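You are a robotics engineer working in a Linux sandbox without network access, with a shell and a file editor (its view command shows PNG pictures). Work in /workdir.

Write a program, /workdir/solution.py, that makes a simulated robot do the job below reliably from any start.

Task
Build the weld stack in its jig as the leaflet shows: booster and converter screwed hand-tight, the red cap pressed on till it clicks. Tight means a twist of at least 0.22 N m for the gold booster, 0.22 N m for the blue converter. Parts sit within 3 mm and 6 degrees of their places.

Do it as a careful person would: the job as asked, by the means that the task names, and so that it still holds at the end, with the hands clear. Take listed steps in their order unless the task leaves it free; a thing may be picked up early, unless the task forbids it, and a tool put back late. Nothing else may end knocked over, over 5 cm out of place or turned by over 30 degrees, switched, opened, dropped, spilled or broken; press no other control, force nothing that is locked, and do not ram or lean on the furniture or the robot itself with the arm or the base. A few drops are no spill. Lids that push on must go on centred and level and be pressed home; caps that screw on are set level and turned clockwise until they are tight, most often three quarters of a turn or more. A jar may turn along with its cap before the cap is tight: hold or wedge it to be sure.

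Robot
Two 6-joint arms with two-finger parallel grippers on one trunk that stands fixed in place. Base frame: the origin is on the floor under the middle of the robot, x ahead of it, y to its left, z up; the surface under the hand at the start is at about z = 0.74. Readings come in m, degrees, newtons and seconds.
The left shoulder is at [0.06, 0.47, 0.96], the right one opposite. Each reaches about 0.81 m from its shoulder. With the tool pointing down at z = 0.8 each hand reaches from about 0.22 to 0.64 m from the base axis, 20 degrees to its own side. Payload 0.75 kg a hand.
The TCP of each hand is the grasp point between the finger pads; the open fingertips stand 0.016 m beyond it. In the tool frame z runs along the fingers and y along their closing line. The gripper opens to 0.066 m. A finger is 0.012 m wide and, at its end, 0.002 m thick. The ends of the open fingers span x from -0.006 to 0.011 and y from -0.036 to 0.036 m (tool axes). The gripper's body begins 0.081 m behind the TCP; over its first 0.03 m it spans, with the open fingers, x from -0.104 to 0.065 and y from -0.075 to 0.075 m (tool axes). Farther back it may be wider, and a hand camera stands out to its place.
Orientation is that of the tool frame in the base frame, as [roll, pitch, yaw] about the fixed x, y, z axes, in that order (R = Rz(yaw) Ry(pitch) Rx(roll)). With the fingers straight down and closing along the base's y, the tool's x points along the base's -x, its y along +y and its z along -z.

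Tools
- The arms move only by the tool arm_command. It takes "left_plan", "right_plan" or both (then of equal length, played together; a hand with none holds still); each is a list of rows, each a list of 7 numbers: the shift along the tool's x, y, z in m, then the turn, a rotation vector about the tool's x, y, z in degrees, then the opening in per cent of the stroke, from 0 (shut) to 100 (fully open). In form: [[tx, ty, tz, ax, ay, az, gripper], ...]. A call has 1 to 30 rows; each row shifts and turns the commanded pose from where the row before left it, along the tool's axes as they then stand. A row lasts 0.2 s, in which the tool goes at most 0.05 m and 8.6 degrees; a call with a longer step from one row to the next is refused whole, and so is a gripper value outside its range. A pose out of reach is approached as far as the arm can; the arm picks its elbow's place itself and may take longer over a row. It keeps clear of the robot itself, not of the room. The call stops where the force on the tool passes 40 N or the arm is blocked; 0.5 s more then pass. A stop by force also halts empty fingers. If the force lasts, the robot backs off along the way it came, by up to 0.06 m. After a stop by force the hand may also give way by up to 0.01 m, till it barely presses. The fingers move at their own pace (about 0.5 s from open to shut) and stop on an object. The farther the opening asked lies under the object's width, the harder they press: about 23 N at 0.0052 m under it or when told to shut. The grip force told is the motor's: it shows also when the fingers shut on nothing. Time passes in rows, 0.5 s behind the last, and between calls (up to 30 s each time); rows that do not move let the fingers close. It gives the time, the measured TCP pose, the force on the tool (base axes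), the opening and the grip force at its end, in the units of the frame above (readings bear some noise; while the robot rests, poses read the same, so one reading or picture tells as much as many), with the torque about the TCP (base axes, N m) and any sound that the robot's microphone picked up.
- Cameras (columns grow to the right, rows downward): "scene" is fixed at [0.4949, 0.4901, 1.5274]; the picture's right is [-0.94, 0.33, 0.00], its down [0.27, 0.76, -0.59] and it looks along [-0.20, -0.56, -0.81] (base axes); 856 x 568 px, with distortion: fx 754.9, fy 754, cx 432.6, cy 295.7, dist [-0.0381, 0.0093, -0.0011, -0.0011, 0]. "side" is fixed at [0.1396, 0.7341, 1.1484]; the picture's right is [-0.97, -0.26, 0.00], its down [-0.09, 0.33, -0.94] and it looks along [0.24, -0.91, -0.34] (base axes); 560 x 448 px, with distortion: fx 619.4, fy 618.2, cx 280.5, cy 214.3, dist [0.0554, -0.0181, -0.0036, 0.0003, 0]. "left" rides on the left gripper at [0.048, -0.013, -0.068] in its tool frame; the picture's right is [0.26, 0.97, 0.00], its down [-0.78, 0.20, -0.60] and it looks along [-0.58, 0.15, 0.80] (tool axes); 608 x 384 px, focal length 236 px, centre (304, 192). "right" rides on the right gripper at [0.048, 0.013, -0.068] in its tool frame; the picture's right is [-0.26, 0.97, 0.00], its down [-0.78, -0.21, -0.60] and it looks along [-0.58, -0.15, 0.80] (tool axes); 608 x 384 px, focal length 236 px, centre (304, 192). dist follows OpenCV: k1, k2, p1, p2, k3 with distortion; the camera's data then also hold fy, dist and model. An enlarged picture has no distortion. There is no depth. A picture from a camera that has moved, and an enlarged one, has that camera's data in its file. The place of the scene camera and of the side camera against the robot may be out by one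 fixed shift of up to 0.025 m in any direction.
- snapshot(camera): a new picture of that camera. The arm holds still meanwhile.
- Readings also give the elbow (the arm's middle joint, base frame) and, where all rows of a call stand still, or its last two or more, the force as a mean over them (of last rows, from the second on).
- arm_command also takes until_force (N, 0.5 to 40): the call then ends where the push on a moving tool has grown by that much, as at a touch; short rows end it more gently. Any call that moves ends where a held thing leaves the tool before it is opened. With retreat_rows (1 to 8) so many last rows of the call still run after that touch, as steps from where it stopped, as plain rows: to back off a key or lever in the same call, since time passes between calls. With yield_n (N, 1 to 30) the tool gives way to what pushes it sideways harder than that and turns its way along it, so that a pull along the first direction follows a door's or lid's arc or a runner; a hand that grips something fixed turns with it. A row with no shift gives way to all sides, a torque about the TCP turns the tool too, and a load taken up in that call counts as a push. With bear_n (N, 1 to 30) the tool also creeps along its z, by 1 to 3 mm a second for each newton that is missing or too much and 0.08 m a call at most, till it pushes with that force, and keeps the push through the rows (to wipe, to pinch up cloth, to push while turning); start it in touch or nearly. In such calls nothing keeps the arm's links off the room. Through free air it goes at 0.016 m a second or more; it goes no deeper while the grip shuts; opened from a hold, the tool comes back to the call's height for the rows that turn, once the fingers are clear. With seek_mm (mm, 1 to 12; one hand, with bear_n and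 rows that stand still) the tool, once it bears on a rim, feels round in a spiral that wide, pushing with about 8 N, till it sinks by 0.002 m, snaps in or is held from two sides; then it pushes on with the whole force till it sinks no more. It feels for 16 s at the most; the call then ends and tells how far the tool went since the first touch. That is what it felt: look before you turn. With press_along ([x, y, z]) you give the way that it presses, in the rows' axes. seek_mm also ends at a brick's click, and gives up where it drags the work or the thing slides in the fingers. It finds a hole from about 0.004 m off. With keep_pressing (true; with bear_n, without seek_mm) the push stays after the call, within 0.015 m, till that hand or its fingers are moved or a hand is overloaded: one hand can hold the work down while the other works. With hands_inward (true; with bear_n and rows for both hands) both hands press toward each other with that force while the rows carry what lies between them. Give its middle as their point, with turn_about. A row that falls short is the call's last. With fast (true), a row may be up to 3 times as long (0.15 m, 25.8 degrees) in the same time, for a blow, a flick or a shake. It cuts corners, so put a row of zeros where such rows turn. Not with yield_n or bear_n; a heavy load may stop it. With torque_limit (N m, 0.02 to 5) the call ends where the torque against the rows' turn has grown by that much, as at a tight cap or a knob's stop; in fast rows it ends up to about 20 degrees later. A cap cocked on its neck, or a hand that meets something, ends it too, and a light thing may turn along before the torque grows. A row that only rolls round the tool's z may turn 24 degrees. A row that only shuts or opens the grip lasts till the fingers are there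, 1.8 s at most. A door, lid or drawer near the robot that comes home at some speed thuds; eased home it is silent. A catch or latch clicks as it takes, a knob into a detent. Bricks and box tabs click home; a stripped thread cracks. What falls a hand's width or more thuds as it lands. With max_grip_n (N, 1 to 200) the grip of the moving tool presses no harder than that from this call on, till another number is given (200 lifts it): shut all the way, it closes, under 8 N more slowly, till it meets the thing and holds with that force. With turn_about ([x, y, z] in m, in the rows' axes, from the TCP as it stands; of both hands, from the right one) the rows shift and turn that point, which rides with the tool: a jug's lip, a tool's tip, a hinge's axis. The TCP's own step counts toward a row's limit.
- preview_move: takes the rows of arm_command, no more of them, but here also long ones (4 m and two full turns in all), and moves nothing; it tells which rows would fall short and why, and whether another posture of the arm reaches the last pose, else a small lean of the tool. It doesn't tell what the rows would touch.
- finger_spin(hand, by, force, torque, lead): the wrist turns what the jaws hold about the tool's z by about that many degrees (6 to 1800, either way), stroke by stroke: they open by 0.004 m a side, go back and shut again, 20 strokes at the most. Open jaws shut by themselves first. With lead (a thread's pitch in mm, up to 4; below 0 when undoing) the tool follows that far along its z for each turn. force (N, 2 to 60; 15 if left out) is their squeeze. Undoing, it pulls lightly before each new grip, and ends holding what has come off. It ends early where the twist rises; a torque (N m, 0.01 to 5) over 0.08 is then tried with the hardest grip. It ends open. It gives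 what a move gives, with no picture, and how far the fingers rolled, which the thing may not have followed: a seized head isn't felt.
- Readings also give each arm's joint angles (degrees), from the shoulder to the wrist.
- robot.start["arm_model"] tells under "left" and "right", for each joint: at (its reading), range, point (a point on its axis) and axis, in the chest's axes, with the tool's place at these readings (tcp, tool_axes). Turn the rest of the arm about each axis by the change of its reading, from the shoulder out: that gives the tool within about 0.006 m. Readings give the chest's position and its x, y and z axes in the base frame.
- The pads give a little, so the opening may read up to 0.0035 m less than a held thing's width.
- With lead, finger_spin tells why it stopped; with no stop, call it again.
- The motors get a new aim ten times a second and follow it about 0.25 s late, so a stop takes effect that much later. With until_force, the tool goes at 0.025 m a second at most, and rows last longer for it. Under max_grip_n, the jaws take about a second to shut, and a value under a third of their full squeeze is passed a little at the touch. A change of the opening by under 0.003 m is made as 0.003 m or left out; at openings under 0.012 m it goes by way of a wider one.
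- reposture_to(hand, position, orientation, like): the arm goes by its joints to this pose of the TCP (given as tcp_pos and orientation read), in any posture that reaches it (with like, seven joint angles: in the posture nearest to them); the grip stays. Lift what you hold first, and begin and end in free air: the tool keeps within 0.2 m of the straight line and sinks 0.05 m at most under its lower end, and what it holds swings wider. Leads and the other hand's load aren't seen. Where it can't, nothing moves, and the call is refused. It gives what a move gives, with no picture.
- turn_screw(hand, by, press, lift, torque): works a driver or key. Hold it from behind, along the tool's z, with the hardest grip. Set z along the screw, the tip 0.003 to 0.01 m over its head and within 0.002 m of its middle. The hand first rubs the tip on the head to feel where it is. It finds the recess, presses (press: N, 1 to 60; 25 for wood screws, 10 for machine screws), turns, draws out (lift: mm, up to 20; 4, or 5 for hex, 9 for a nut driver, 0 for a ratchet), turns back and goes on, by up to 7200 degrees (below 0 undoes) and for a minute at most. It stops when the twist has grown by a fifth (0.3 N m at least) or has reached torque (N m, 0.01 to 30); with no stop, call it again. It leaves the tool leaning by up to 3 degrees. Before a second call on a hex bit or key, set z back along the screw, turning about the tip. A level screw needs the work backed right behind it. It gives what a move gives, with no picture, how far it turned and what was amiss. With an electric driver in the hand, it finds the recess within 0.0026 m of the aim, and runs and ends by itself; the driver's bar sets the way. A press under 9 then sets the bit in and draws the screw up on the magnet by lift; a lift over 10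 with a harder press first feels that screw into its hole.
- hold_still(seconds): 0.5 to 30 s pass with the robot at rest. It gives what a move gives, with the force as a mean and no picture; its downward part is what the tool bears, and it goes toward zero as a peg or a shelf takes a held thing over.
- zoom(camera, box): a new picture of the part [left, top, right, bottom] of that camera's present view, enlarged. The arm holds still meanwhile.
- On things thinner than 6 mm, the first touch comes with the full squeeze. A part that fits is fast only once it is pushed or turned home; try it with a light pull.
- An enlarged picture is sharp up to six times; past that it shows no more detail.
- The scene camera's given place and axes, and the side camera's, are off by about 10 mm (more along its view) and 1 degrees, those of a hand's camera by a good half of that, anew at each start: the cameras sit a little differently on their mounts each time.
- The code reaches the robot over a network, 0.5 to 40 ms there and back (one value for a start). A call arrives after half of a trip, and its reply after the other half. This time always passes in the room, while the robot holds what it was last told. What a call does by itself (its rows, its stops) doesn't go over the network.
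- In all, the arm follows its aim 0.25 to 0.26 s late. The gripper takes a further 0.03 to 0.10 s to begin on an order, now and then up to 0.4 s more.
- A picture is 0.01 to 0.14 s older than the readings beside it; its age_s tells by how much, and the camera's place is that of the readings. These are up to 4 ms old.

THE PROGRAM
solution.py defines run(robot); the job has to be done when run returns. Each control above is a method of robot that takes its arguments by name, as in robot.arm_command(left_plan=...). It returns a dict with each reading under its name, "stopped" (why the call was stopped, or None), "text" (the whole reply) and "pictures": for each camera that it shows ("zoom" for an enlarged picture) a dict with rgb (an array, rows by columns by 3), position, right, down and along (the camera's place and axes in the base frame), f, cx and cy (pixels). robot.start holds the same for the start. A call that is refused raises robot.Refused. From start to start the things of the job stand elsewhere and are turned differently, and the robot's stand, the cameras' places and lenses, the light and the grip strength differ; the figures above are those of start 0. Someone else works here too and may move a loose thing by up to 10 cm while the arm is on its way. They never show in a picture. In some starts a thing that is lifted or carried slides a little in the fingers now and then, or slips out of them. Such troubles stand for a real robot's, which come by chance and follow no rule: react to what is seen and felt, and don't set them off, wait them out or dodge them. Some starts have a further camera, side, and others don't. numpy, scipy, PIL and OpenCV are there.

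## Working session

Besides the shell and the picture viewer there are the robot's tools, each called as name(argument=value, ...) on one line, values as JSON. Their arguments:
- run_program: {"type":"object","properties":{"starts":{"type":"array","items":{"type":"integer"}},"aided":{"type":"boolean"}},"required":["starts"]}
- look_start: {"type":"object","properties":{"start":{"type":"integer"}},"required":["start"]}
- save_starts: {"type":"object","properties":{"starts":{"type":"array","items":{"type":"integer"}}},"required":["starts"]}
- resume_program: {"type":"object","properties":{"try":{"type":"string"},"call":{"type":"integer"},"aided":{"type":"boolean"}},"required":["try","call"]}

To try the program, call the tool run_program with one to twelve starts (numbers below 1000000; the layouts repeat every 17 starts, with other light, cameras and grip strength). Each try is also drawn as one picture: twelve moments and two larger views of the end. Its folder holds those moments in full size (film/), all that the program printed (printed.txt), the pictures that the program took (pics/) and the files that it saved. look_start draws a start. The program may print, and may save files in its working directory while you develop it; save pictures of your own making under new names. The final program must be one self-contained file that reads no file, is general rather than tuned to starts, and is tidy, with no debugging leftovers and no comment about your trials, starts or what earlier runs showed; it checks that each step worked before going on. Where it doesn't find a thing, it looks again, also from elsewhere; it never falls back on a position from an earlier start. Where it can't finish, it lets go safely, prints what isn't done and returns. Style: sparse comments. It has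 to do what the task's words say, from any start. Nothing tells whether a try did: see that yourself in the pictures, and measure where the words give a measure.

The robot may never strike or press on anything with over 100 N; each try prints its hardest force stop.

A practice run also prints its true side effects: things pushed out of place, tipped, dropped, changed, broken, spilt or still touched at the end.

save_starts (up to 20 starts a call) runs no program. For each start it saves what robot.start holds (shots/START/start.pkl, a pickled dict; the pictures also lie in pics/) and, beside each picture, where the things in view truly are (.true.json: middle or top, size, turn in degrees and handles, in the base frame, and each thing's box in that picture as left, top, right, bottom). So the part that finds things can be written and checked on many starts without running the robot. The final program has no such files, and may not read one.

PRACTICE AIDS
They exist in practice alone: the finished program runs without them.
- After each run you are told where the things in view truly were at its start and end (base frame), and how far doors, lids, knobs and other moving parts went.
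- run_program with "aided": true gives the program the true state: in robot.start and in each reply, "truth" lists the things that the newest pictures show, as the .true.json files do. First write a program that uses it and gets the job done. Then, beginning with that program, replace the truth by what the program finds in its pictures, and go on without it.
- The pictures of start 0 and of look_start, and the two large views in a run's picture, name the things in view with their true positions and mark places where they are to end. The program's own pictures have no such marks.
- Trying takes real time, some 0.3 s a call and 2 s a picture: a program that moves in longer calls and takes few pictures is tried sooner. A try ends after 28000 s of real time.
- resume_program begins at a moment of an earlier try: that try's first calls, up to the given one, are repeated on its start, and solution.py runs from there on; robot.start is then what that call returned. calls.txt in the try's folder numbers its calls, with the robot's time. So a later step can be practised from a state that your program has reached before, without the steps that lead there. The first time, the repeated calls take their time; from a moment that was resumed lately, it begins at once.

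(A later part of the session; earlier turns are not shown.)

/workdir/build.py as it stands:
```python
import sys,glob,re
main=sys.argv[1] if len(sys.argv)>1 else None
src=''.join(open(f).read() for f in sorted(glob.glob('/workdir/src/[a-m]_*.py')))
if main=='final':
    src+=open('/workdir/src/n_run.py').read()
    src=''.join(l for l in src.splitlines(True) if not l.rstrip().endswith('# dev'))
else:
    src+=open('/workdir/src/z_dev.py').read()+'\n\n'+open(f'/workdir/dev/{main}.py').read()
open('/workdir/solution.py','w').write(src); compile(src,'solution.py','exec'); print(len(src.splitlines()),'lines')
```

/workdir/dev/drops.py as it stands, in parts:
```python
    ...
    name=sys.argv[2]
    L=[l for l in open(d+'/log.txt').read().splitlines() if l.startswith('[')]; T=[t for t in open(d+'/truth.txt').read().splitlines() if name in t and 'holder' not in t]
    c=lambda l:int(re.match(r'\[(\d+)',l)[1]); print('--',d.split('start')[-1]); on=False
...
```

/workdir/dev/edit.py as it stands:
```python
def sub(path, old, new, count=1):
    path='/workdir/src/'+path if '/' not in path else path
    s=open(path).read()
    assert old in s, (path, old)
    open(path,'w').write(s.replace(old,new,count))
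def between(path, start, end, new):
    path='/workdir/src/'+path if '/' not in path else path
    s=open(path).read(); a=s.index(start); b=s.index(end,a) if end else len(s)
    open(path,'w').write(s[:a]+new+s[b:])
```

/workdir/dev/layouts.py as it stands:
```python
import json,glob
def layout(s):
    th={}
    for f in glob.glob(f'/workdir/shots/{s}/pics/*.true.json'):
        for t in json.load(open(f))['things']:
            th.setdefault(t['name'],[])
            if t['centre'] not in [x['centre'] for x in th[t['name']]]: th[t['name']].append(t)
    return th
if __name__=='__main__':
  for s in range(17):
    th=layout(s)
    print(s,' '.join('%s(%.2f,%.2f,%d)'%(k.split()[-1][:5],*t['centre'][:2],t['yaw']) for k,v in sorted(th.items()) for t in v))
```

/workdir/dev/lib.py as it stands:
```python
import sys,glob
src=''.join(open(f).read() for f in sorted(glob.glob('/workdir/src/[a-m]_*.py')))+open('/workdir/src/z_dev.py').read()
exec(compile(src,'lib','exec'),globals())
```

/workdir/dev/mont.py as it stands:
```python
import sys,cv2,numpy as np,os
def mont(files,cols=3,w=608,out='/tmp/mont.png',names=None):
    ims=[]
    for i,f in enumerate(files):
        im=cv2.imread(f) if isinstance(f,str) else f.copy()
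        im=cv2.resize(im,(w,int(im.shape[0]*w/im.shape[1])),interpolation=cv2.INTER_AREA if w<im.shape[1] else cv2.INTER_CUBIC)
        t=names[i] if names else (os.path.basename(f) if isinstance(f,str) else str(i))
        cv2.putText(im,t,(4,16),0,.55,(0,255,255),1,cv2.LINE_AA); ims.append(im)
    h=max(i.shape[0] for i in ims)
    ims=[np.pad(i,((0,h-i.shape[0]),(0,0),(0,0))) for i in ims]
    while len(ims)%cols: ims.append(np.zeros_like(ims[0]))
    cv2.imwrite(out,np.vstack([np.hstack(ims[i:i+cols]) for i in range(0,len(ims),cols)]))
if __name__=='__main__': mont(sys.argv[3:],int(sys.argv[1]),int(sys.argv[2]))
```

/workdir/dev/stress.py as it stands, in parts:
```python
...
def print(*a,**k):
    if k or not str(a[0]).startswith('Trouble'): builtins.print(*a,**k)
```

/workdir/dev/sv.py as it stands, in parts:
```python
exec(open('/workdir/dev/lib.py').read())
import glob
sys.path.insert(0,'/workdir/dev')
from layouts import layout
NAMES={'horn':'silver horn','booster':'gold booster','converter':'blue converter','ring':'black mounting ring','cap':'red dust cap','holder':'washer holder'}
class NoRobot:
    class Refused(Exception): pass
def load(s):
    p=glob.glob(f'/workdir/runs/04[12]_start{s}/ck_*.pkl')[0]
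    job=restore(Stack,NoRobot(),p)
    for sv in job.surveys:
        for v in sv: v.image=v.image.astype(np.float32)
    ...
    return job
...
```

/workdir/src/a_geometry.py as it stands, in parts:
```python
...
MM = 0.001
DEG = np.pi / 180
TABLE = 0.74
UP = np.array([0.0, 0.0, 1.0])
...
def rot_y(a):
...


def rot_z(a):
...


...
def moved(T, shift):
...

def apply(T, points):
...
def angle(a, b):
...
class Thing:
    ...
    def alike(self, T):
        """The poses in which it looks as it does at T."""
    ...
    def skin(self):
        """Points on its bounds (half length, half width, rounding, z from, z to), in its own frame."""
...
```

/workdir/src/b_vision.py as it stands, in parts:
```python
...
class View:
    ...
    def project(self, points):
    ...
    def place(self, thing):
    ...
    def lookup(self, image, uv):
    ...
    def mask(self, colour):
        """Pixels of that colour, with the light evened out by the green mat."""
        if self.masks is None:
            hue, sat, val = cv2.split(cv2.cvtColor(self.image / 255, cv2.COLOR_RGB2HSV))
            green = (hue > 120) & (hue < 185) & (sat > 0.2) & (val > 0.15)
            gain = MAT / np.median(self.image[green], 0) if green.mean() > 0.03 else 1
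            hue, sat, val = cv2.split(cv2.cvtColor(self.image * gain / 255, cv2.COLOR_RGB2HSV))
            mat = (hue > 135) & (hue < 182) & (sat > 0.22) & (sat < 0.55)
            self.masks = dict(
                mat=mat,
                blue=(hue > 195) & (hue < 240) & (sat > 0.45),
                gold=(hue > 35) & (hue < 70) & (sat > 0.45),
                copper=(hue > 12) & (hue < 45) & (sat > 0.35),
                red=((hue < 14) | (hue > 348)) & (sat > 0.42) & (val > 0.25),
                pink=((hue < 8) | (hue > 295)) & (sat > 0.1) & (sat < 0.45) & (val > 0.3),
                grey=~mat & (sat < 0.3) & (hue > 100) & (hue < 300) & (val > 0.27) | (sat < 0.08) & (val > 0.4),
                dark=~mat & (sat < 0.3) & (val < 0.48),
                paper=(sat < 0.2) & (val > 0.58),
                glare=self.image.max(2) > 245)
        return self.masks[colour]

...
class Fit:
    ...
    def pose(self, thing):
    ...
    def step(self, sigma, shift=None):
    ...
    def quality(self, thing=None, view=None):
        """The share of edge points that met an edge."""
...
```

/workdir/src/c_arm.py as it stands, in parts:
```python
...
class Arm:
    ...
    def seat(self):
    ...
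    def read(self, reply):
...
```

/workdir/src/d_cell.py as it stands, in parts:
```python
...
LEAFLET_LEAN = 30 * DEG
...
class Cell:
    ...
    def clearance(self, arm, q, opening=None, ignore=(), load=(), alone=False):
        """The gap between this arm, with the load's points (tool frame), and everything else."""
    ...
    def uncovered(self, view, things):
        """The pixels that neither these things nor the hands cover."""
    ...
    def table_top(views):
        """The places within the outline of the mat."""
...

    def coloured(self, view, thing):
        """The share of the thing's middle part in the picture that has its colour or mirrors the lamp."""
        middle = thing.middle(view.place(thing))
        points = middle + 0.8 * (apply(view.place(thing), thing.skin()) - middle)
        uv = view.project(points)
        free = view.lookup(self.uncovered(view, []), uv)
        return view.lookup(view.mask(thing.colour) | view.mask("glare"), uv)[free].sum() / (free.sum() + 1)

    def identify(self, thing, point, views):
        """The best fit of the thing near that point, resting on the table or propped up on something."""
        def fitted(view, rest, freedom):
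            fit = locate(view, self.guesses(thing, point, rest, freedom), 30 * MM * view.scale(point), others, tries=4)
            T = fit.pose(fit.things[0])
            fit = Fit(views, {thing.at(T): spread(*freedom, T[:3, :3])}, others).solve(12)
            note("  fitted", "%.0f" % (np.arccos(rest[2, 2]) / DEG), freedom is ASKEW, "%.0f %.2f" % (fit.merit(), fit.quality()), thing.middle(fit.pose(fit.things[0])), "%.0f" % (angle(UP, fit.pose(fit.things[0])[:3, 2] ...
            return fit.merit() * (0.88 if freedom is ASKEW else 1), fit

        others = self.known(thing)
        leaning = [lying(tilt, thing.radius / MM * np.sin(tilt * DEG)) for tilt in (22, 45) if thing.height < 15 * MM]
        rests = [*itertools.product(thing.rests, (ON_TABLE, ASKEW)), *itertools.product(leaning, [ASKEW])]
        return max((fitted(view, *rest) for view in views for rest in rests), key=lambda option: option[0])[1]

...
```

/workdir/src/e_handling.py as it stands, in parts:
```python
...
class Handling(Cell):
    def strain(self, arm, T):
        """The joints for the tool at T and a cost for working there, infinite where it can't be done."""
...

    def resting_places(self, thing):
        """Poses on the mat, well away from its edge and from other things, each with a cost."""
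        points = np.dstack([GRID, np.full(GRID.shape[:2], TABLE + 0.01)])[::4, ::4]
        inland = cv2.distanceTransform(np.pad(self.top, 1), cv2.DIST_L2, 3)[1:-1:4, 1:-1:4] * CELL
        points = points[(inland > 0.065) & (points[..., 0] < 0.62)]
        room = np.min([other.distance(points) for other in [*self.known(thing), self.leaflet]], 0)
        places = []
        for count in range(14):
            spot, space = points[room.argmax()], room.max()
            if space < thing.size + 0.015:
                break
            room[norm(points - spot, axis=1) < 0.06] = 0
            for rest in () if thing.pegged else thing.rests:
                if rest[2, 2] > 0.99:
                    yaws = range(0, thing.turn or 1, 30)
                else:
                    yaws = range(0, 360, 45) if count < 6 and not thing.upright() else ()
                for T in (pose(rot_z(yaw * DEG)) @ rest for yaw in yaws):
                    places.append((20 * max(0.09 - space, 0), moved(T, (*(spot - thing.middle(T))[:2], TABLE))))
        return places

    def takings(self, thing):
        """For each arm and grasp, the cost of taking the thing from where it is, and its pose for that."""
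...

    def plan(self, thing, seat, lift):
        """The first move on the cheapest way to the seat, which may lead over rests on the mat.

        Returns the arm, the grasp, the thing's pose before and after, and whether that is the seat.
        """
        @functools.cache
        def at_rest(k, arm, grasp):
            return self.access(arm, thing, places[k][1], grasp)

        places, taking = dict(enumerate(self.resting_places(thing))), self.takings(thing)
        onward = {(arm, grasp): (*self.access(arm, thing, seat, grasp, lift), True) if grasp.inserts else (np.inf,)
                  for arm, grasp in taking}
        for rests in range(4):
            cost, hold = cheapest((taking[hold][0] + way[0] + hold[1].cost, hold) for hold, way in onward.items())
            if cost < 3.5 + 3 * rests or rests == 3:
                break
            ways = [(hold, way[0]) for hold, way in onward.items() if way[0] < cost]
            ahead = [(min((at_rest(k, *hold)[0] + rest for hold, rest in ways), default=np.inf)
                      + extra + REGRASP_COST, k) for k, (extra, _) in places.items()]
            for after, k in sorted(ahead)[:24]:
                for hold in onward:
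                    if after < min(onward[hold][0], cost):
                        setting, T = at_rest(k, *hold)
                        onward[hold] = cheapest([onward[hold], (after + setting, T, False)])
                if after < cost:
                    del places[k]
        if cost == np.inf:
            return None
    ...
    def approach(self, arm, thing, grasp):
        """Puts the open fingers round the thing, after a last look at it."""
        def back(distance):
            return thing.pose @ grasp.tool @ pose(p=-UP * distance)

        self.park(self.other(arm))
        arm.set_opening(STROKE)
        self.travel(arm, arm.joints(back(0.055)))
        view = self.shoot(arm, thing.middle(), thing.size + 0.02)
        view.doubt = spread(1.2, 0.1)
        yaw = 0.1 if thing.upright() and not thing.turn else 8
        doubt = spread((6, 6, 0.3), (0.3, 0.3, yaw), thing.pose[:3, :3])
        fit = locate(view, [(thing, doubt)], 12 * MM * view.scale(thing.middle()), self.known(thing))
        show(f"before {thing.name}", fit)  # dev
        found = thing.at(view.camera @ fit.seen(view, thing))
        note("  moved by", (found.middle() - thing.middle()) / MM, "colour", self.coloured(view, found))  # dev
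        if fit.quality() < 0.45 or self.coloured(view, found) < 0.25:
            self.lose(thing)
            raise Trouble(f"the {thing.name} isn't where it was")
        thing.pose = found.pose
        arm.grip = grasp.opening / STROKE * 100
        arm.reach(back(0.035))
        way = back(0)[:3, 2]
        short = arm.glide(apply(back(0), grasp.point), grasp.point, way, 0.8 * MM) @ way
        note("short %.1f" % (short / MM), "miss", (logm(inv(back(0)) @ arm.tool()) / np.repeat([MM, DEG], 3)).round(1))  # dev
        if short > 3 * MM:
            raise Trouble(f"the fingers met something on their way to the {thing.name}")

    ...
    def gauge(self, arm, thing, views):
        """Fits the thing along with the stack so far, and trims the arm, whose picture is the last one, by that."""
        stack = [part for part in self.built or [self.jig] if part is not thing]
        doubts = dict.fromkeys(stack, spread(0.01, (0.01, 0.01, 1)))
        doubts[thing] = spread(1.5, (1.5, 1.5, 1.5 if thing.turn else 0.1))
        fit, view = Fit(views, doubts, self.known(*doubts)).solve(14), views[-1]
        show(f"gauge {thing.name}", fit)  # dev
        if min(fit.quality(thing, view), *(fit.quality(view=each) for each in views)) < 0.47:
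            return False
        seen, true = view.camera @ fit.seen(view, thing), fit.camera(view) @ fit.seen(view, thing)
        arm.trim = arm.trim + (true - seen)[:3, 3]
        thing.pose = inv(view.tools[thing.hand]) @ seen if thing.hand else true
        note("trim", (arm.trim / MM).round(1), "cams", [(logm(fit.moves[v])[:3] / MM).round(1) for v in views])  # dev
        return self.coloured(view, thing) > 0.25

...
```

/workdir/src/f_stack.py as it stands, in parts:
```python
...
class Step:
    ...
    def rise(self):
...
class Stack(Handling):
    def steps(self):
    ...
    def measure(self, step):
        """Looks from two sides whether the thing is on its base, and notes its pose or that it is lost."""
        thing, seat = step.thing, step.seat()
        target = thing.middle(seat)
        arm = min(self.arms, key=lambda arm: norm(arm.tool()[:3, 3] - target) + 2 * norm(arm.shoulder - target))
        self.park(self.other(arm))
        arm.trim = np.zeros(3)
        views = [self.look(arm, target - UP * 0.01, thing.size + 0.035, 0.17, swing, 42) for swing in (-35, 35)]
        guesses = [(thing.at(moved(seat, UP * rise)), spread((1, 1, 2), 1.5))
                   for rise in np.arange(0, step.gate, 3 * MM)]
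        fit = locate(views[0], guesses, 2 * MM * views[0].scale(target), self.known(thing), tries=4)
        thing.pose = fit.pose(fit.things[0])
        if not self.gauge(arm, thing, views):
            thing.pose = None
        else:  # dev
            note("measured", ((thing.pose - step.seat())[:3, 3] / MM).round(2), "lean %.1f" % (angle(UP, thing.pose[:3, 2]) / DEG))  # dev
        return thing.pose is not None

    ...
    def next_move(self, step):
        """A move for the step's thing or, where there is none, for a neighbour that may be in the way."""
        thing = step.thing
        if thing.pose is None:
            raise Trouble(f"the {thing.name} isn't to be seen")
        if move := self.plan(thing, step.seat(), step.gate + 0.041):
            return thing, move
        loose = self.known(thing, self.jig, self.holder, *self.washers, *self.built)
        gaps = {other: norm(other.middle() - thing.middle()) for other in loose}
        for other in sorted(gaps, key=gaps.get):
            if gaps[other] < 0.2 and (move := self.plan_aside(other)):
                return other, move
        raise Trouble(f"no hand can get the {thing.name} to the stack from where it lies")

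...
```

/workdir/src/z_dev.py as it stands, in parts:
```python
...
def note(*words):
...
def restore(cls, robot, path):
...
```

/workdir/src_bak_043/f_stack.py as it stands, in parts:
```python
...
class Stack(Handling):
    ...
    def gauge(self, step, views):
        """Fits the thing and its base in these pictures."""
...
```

```bash
cd /workdir && python3 - <<'E'
exec(open('dev/edit.py').read())
sub('b_vision.py','copper=(hue > 12) & (hue < 45)','copper=(hue > 12) & (hue < 31)')
between('d_cell.py','''    def coloured(self, view, thing):''','''    def identify(''','''    def coloured(self, view, thing, colour=None):
        """The share of the thing's middle part in the picture that has its colour, or the given one."""
        middle = thing.middle(view.place(thing))
        points = middle + 0.8 * (apply(view.place(thing), thing.skin()) - middle)
        uv = view.project(points)
        free = view.lookup(self.uncovered(view, []), uv)
        return view.lookup(view.mask(colour or thing.colour), uv)[free].sum() / (free.sum() + 1)

''')
sub('e_handling.py','''        if fit.quality() < 0.45 or self.coloured(view, found) < 0.25:''','''        if fit.quality() < 0.45 or self.coloured(view, found) + self.coloured(view, found, "glare") < 0.25:''')
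sub('e_handling.py','''        return self.coloured(view, thing) > 0.25''','''        note("  colours", [round(self.coloured(each, thing), 2) for each in views])  # dev
        return any(self.coloured(each, thing) > 0.25 for each in views)''')
import glob,re,numpy as np
R={}
for d in sorted(glob.glob('runs/04[45]_start*')+glob.glob('runs/05[17]_start*')):
    L=open(d+'/log.txt').read().splitlines()
    for i,l in enumerate(L):
        if '] measured' in l:
            n=re.search(r'gauge ([a-z ]+) \|',L[i-2])[1]; z=float(re.search(r'(\S+) *\] lean',l)[1])
            if z<2.5: R.setdefault(n,[]).append(z)
for k,v in R.items(): print(k,len(v),np.percentile(v,[0,5,50,95,100]).round(2))
E
for s in 92 100; do echo == $s; grep -A200 "INJECTED drop of \(horn\|converter\)" runs/057_start$s/log.txt | grep -v "scene\|held\|before\|short\|trim\|in hand" | head -22 | cut -c1-150; done; grep "horn" runs/057_start92/truth.txt | tail -3;  grep "converter" runs/057_start100/truth.txt | tail -3; ls runs/057_start92/*.pkl runs/057_start100/*.pkl
```

```text
horn 39 [-0.35 -0.07  0.09  0.25  0.37]
first washer 36 [-0.33 -0.3  -0.24 -0.14 -0.14]
booster 35 [-0.81 -0.42 -0.24  0.13  0.17]
ring 35 [0.11 0.12 0.19 0.28 0.31]
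second washer 35 [-0.94 -0.49 -0.23 -0.08 -0.07]
converter 33 [0.29 0.31 0.47 0.63 0.78]
cap 58 [-0.23 -0.21  0.42  1.06  1.09]
== 92
[174 215s] TROUBLE INJECTED drop of horn
[187 234s] gauge horn | jig 0.81 horn 0.44 ; jig 0.77 horn 0.31
[199 246s] inspect horn colour 0.99 at [ 0.53 -0.03  0.76] tilt 78 | horn 0.70 ; horn 0.72
[199 246s] aside converter 2.8 ('right', 58, array([ 0.546, -0.308,  0.74 ]))
[203 262s] TROUBLE the converter isn't where it was
[219 281s] inspect converter colour 0.85 at [ 0.401 -0.185  0.761] tilt 90 | converter 0.75 ; converter 0.76
[219 281s] TROUBLE no hand can get the horn to the stack from where it lies
[229 300s] TROUBLE no hand can get the horn to the stack from where it lies
[238 315s] TROUBLE no hand can get the horn to the stack from where it lies
[247 329s] TROUBLE no hand can get the horn to the stack from where it lies
[256 343s] TROUBLE no hand can get the horn to the stack from where it lies
[265 358s] TROUBLE no hand can get the horn to the stack from where it lies
== 100
[1496 1783s] TROUBLE INJECTED drop of converter
[1509 1802s] gauge converter | horn 0.00 first washer 0.00 booster 0.66 ring 0.60 second washer 0.41 converter 0.42 ; horn 0.00 first washer 0.00 boos
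[1521 1813s] inspect converter colour 0.58 at [ 0.569 -0.075  0.761] tilt 90 | converter 0.53 ; converter 0.36
[1533 1828s] inspect converter colour 0.75 at [ 0.567 -0.079  0.759] tilt 90 | converter 0.00 ; converter 0.44
[1556 1852s] inspect converter colour 0.55 at [ 0.577 -0.074  0.763] tilt 92 | converter 0.58 ; converter 0.27
[1575 1872s] inspect converter colour 0.45 at [ 0.575 -0.068  0.744] tilt 106 | converter 0.21 ; converter 0.27
[1596 1894s] inspect converter colour 0.36 at [ 0.552 -0.085  0.779] tilt 16 | converter 0.42 ; converter 0.36
[1603 1905s] inspect converter colour 0.16 at [ 0.52  -0.084  0.761] tilt 111 | converter 0.56 ; converter 0.00
[1628 1928s] inspect converter colour 0.44 at [ 0.559 -0.08   0.773] tilt 6 | converter 0.51 ; converter 0.40
[1639 1941s] inspect converter colour 0.11 at [ 0.545 -0.08   0.784] tilt 74 | converter 0.00 ; converter 0.56
[1660 1963s] inspect converter colour 0.53 at [ 0.573 -0.072  0.761] tilt 90 | converter 0.36 ; converter 0.40
[1679 1983s] inspect converter colour 0.60 at [ 0.576 -0.08   0.747] tilt 85 | converter 0.11 ; converter 0.28
[1707 2009s] inspect converter colour 0.47 at [ 0.559 -0.08   0.772] tilt 5 | converter 0.50 ; converter 0.37
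[1718 2022s] inspect converter colour 0.51 at [ 0.567 -0.078  0.761] tilt 90 | converter 0.00 ; converter 0.45
[1718 2022s] TROUBLE no hand can get the converter to the stack from where it lies
[1739 2050s] TROUBLE no hand can get the converter to the stack from where it lies
[1748 2065s] TROUBLE no hand can get the converter to the stack from where it lies
[1757 2080s] TROUBLE no hand can get the converter to the stack from where it lies
[1766 2095s] TROUBLE no hand can get the converter to the stack from where it lies
[1775 2110s] TROUBLE no hand can get the converter to the stack from where it lies
[1784 2125s] TROUBLE no hand can get the converter to the stack from where it lies
[171] silver horn (0.487, -0.031, 0.823) -64.0 1
[172] silver horn (0.48, -0.026, 0.834) -66.0 1
[173] silver horn (0.529, -0.024, 0.76) -96.0 78
[1493] blue converter (0.619, -0.095, 0.907) 109.0 97
[1494] blue converter (0.623, -0.092, 0.914) 103.0 95
[1495] blue converter (0.57, -0.079, 0.773) 7.0 143
runs/057_start100/ck_123.pkl
runs/057_start100/ck_1255.pkl
runs/057_start100/ck_1384.pkl
runs/057_start100/ck_1447.pkl
runs/057_start100/ck_325.pkl
runs/057_start100/ck_423.pkl
runs/057_start92/ck_83.pkl
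```

```bash
cd /workdir && python3 - <<'E'
exec(open('dev/edit.py').read())
sub('f_stack.py','''        if not self.gauge(arm, thing, views):
            thing.pose = None''','''        if not self.gauge(arm, thing, views) or step.rise() < -thing.height / 3:
            thing.pose = None''')
E
python3 build.py final; a=runs/057_start92/dbg; b=runs/057_start100/dbg; python3 dev/mont.py 3 480 $a/0199_0_inspect.png $a/0199_1_inspect.png $(ls $a/*scene* | tail -1) $b/1521_0_inspect.png $b/1521_1_inspect.png $(ls $b/*scene* | tail -1); grep leaflet runs/057_start92/log.txt runs/057_start100/log.txt
```

```text
1818 lines
runs/057_start92/log.txt:[88 93s] leaflet [ 0.5578  0.0776 -0.0267] 133.0
runs/057_start100/log.txt:[128 124s] leaflet [ 0.681  -0.0536 -0.0267] 122.0
```

View /tmp/mont.png

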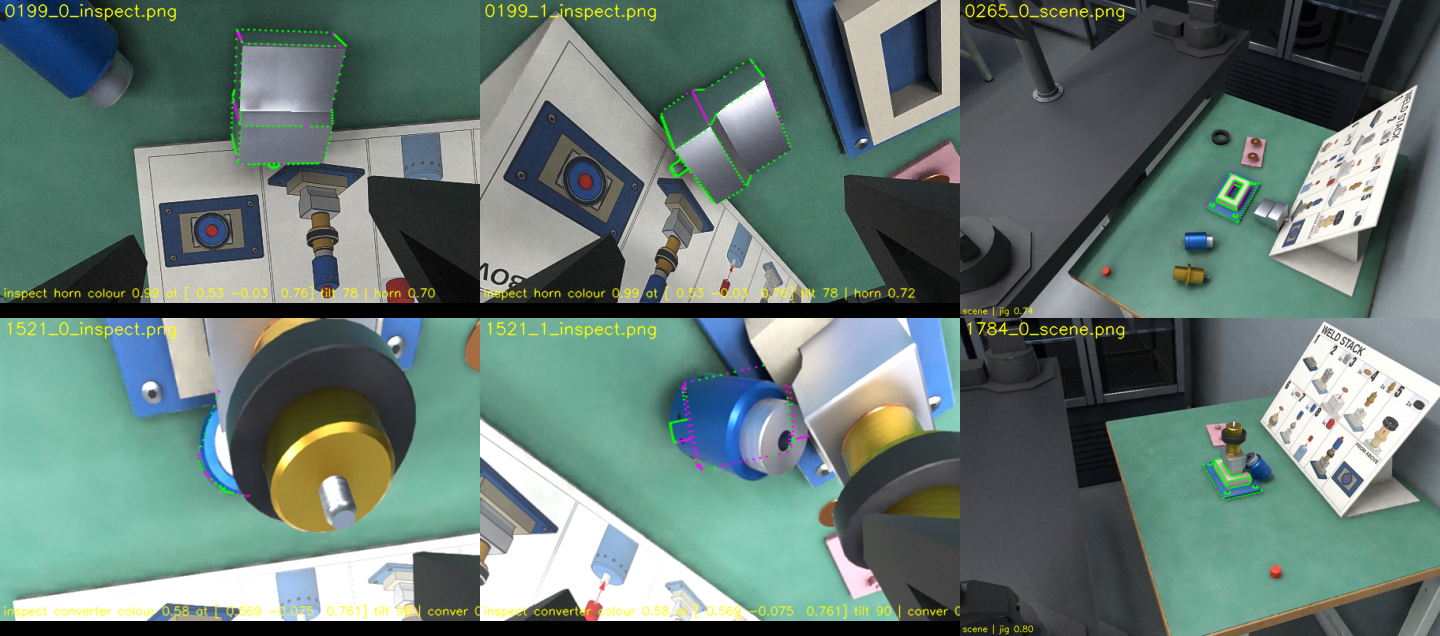

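```bash
cd /workdir && cat > /tmp/v.py <<'E'
exec(open('/workdir/dev/sv.py').read())
job=restore(Stack,NoRobot(),'/workdir/runs/057_start92/ck_83.pkl'); o=load(24); job.top=o.table_top(o.surveys[0])
job.leaflet.pose=pose(rot_z(-.0267) @ rot_y(LEAFLET_LEAN), (.5578,.0776, TABLE)) @ pose(p=(0.1, 0, 0)); job.floor=TABLE
h=job.horn; T=pose(rot_z(-6*DEG))@h.rests[1]; h.pose=moved(T,np.array([.53,-.03,TABLE])-h.middle(T)*(1,1,0)); print(h.pose[:3,2],h.middle())
for (arm,g),(c,S) in job.takings(h).items():
    for S in h.alike(h.pose):
        tool=S@g.tool
        if tool[2,2]<-.3 and abs(tool[2,1])<.55:
            q,cost=job.strain(arm,tool)
            if q is not None: print(arm.name,g.pitch,g.spin,'tilt %.0f'%(angle(-UP,tool[:3,2])/DEG),'strain %.1f'%cost,'gap %.0f'%(job.clearance(arm,q,g.opening,[h],alone=True)/MM),'cost %.1f'%c,(q/DEG).round())
print(job.plan(h,job.steps()[0].seat(),.061))
E
python3 /tmp/v.py
```

```text
[ 0.9731 -0.1023  0.2062] [ 0.53   -0.03    0.7605]
right 116 90 tilt 38 strain 3.0 gap 7 cost 4.8 [ 52.  64.  46. -38.  54.  74.]
right 128 90 tilt 50 strain 2.8 gap -6 cost inf [ 55.  63.  54. -58.  50.  92.]
right 137 90 tilt 59 strain 3.3 gap -15 cost inf [ 56.  64.  58. -72.  52. 105.]
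right -116 90 tilt 38 strain 3.0 gap -3 cost inf [  52.   64.   48.  -39.   53. -105.]
right -125 90 tilt 47 strain 2.8 gap -14 cost inf [ 54.  63.  54. -53.  50. -91.]
right -132 90 tilt 54 strain 3.0 gap -16 cost inf [ 56.  64.  57. -65.  50. -81.]
right -138 90 tilt 60 strain 3.4 gap -30 cost inf [ 57.  65.  58. -74.  52. -73.]
(<__main__.Arm object at 0x7f61a1a438c0>, <__main__.Grasp object at 0x7f61a172aa30>, array([[-0.1045,  0.2051,  0.9731,  0.4925],
       [-0.9945, -0.0216, -0.1023, -0.0261],
       [ 0.    , -0.9785,  0.2062,  0.7526],
       [ 0.    ,  0.    ,  0.    ,  1.    ]]), array([[-0.7071,  0.1458,  0.6919,  0.3394],
       [-0.7071, -0.1458, -0.6919, -0.2814],
       [ 0.    , -0.9785,  0.2062,  0.7526],
       [ 0.    ,  0.    ,  0.    ,  1.    ]]), False)
```

```bash
cd /workdir && cat >> /tmp/v.py <<'E'
def put(t,rest,yaw,p):
    T=pose(rot_z(yaw*DEG))@t.rests[rest]; t.pose=moved(T,np.array([*p,TABLE])-t.middle(T)*(1,1,0))
put(job.holder,0,-74,(.403,.152)); put(job.ring,0,0,(.292,.157)); put(job.cap,0,0,(.26,-.342)); put(job.booster,0,25,(.434,-.262)); put(job.converter,0,-59,(.401,-.185))
print('----',[(a.name,g.pitch,round(c,1)) for (a,g),(c,S) in job.takings(h).items() if c<np.inf])
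P=job.resting_places(h); print(len(P),sorted({tuple(h.middle(T)[:2].round(2)) for c,T in P if T[2,2]<.9}))
m=job.plan(h,job.steps()[0].seat(),.061); print(m and (m[1].pitch,m[3][:3,3]))
E
python3 /tmp/v.py | sed -n '/----/,$p'; python3 - <<'E'
import json
for f in ('0199',): pass
E
grep -n "fitted" runs/057_start92/detail.txt | grep "^[0-9]*:\[199" | sort -k6 -n | tail -3
```

```text
---- [('right', 116, np.float64(4.8))]
180 [(np.float64(0.25), np.float64(-0.2)), (np.float64(0.25), np.float64(-0.12)), (np.float64(0.25), np.float64(-0.06)), (np.float64(0.25), np.float64(0.0)), (np.float64(0.25), np.float64(0.29)), (np.float64(0.62), np.float64(-0.31))]
None
153:[199 246s]   fitted 0 True 95 0.43 [ 0.4891 -0.0499  0.7693] 4
149:[199 246s]   fitted 78 True 282 0.72 [ 0.5307 -0.0294  0.7588] 79
148:[199 246s]   fitted 78 False 284 0.72 [ 0.5303 -0.0295  0.7605] 78
```

```bash
cd /workdir && python3 - <<'E'
exec(open('dev/edit.py').read())
f='e_handling.py'
sub(f,'def resting_places(self, thing):','def resting_places(self, thing, breadth=1):')
sub(f,'for count in range(14):','for count in range(14 * breadth):')
sub(f,'if count < 6 and not','if count < 6 * breadth and not')
sub(f,'def plan(self, thing, seat, lift):','def plan(self, thing, seat, lift, breadth=1):')
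sub(f,'self.resting_places(thing))), self.takings','self.resting_places(thing, breadth))), self.takings')
sub(f,'sorted(ahead)[:24]','sorted(ahead)[:24 * breadth]')
sub(f,'''        onward = {(arm, grasp): (*self.access''','''        if all(cost == np.inf for cost, _ in taking.values()):
            return None
        onward = {(arm, grasp): (*self.access''')
f='f_stack.py'
sub(f,'''        if move := self.plan(thing, step.seat(), step.gate + 0.041):
            return thing, move
''','''        for breadth in (1, 4):
            if move := self.plan(thing, step.seat(), step.gate + 0.041, breadth):
                return thing, move
''')
sub(f,'gaps[other] < 0.2 and','gaps[other] < 0.25 and')
E
cat >> /tmp/v.py <<'E'
import time
for k in range(5):
    t=time.time(); th,m=job.next_move(job.steps()[0]); print('++',th.name,m[0].name,m[1].pitch,m[1].spin,m[3][:3,3],m[3][:3,2].round(2),m[4],'%.0fs'%(time.time()-t)); th.pose=m[3]
    if m[4]: break
E
python3 /tmp/v.py | grep "++\|Error\|Trouble"
```

```text
++ horn right 116 90 [ 0.3034 -0.2814  0.7526] [ 0.69 -0.69  0.21] False 15s
++ horn right 39 90 [ 0.416  -0.0153  0.7497] [0. 0. 1.] True 0s
```

```bash
cd /workdir && ls && cat build.py && wc -l src/*.py && python3 build.py final && wc -l solution.py && awk 'length>120' solution.py | head; grep -n "note(\|show(\|keep(\|# dev\|\.pitch\|\.spin" solution.py
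```

```text
build.py
dev
pics
runs
shots
solution.py
solution_049.py
src
src_bak_038
src_bak_043
src_bak_048
src_bak_049
src_bak_051
start0
import sys,glob,re
main=sys.argv[1] if len(sys.argv)>1 else None
src=''.join(open(f).read() for f in sorted(glob.glob('/workdir/src/[a-m]_*.py')))
if main=='final':
    src+=open('/workdir/src/n_run.py').read()
    src=''.join(l for l in src.splitlines(True) if not l.rstrip().endswith('# dev'))
else:
    src+=open('/workdir/src/z_dev.py').read()+'\n\n'+open(f'/workdir/dev/{main}.py').read()
open('/workdir/solution.py','w').write(src); compile(src,'solution.py','exec'); print(len(src.splitlines()),'lines')
  298 src/a_geometry.py
  223 src/b_vision.py
  289 src/c_arm.py
  470 src/d_cell.py
  320 src/e_handling.py
  240 src/f_stack.py
   18 src/n_run.py
  120 src/z_dev.py
 1978 total
1821 lines
1821 solution.py
```

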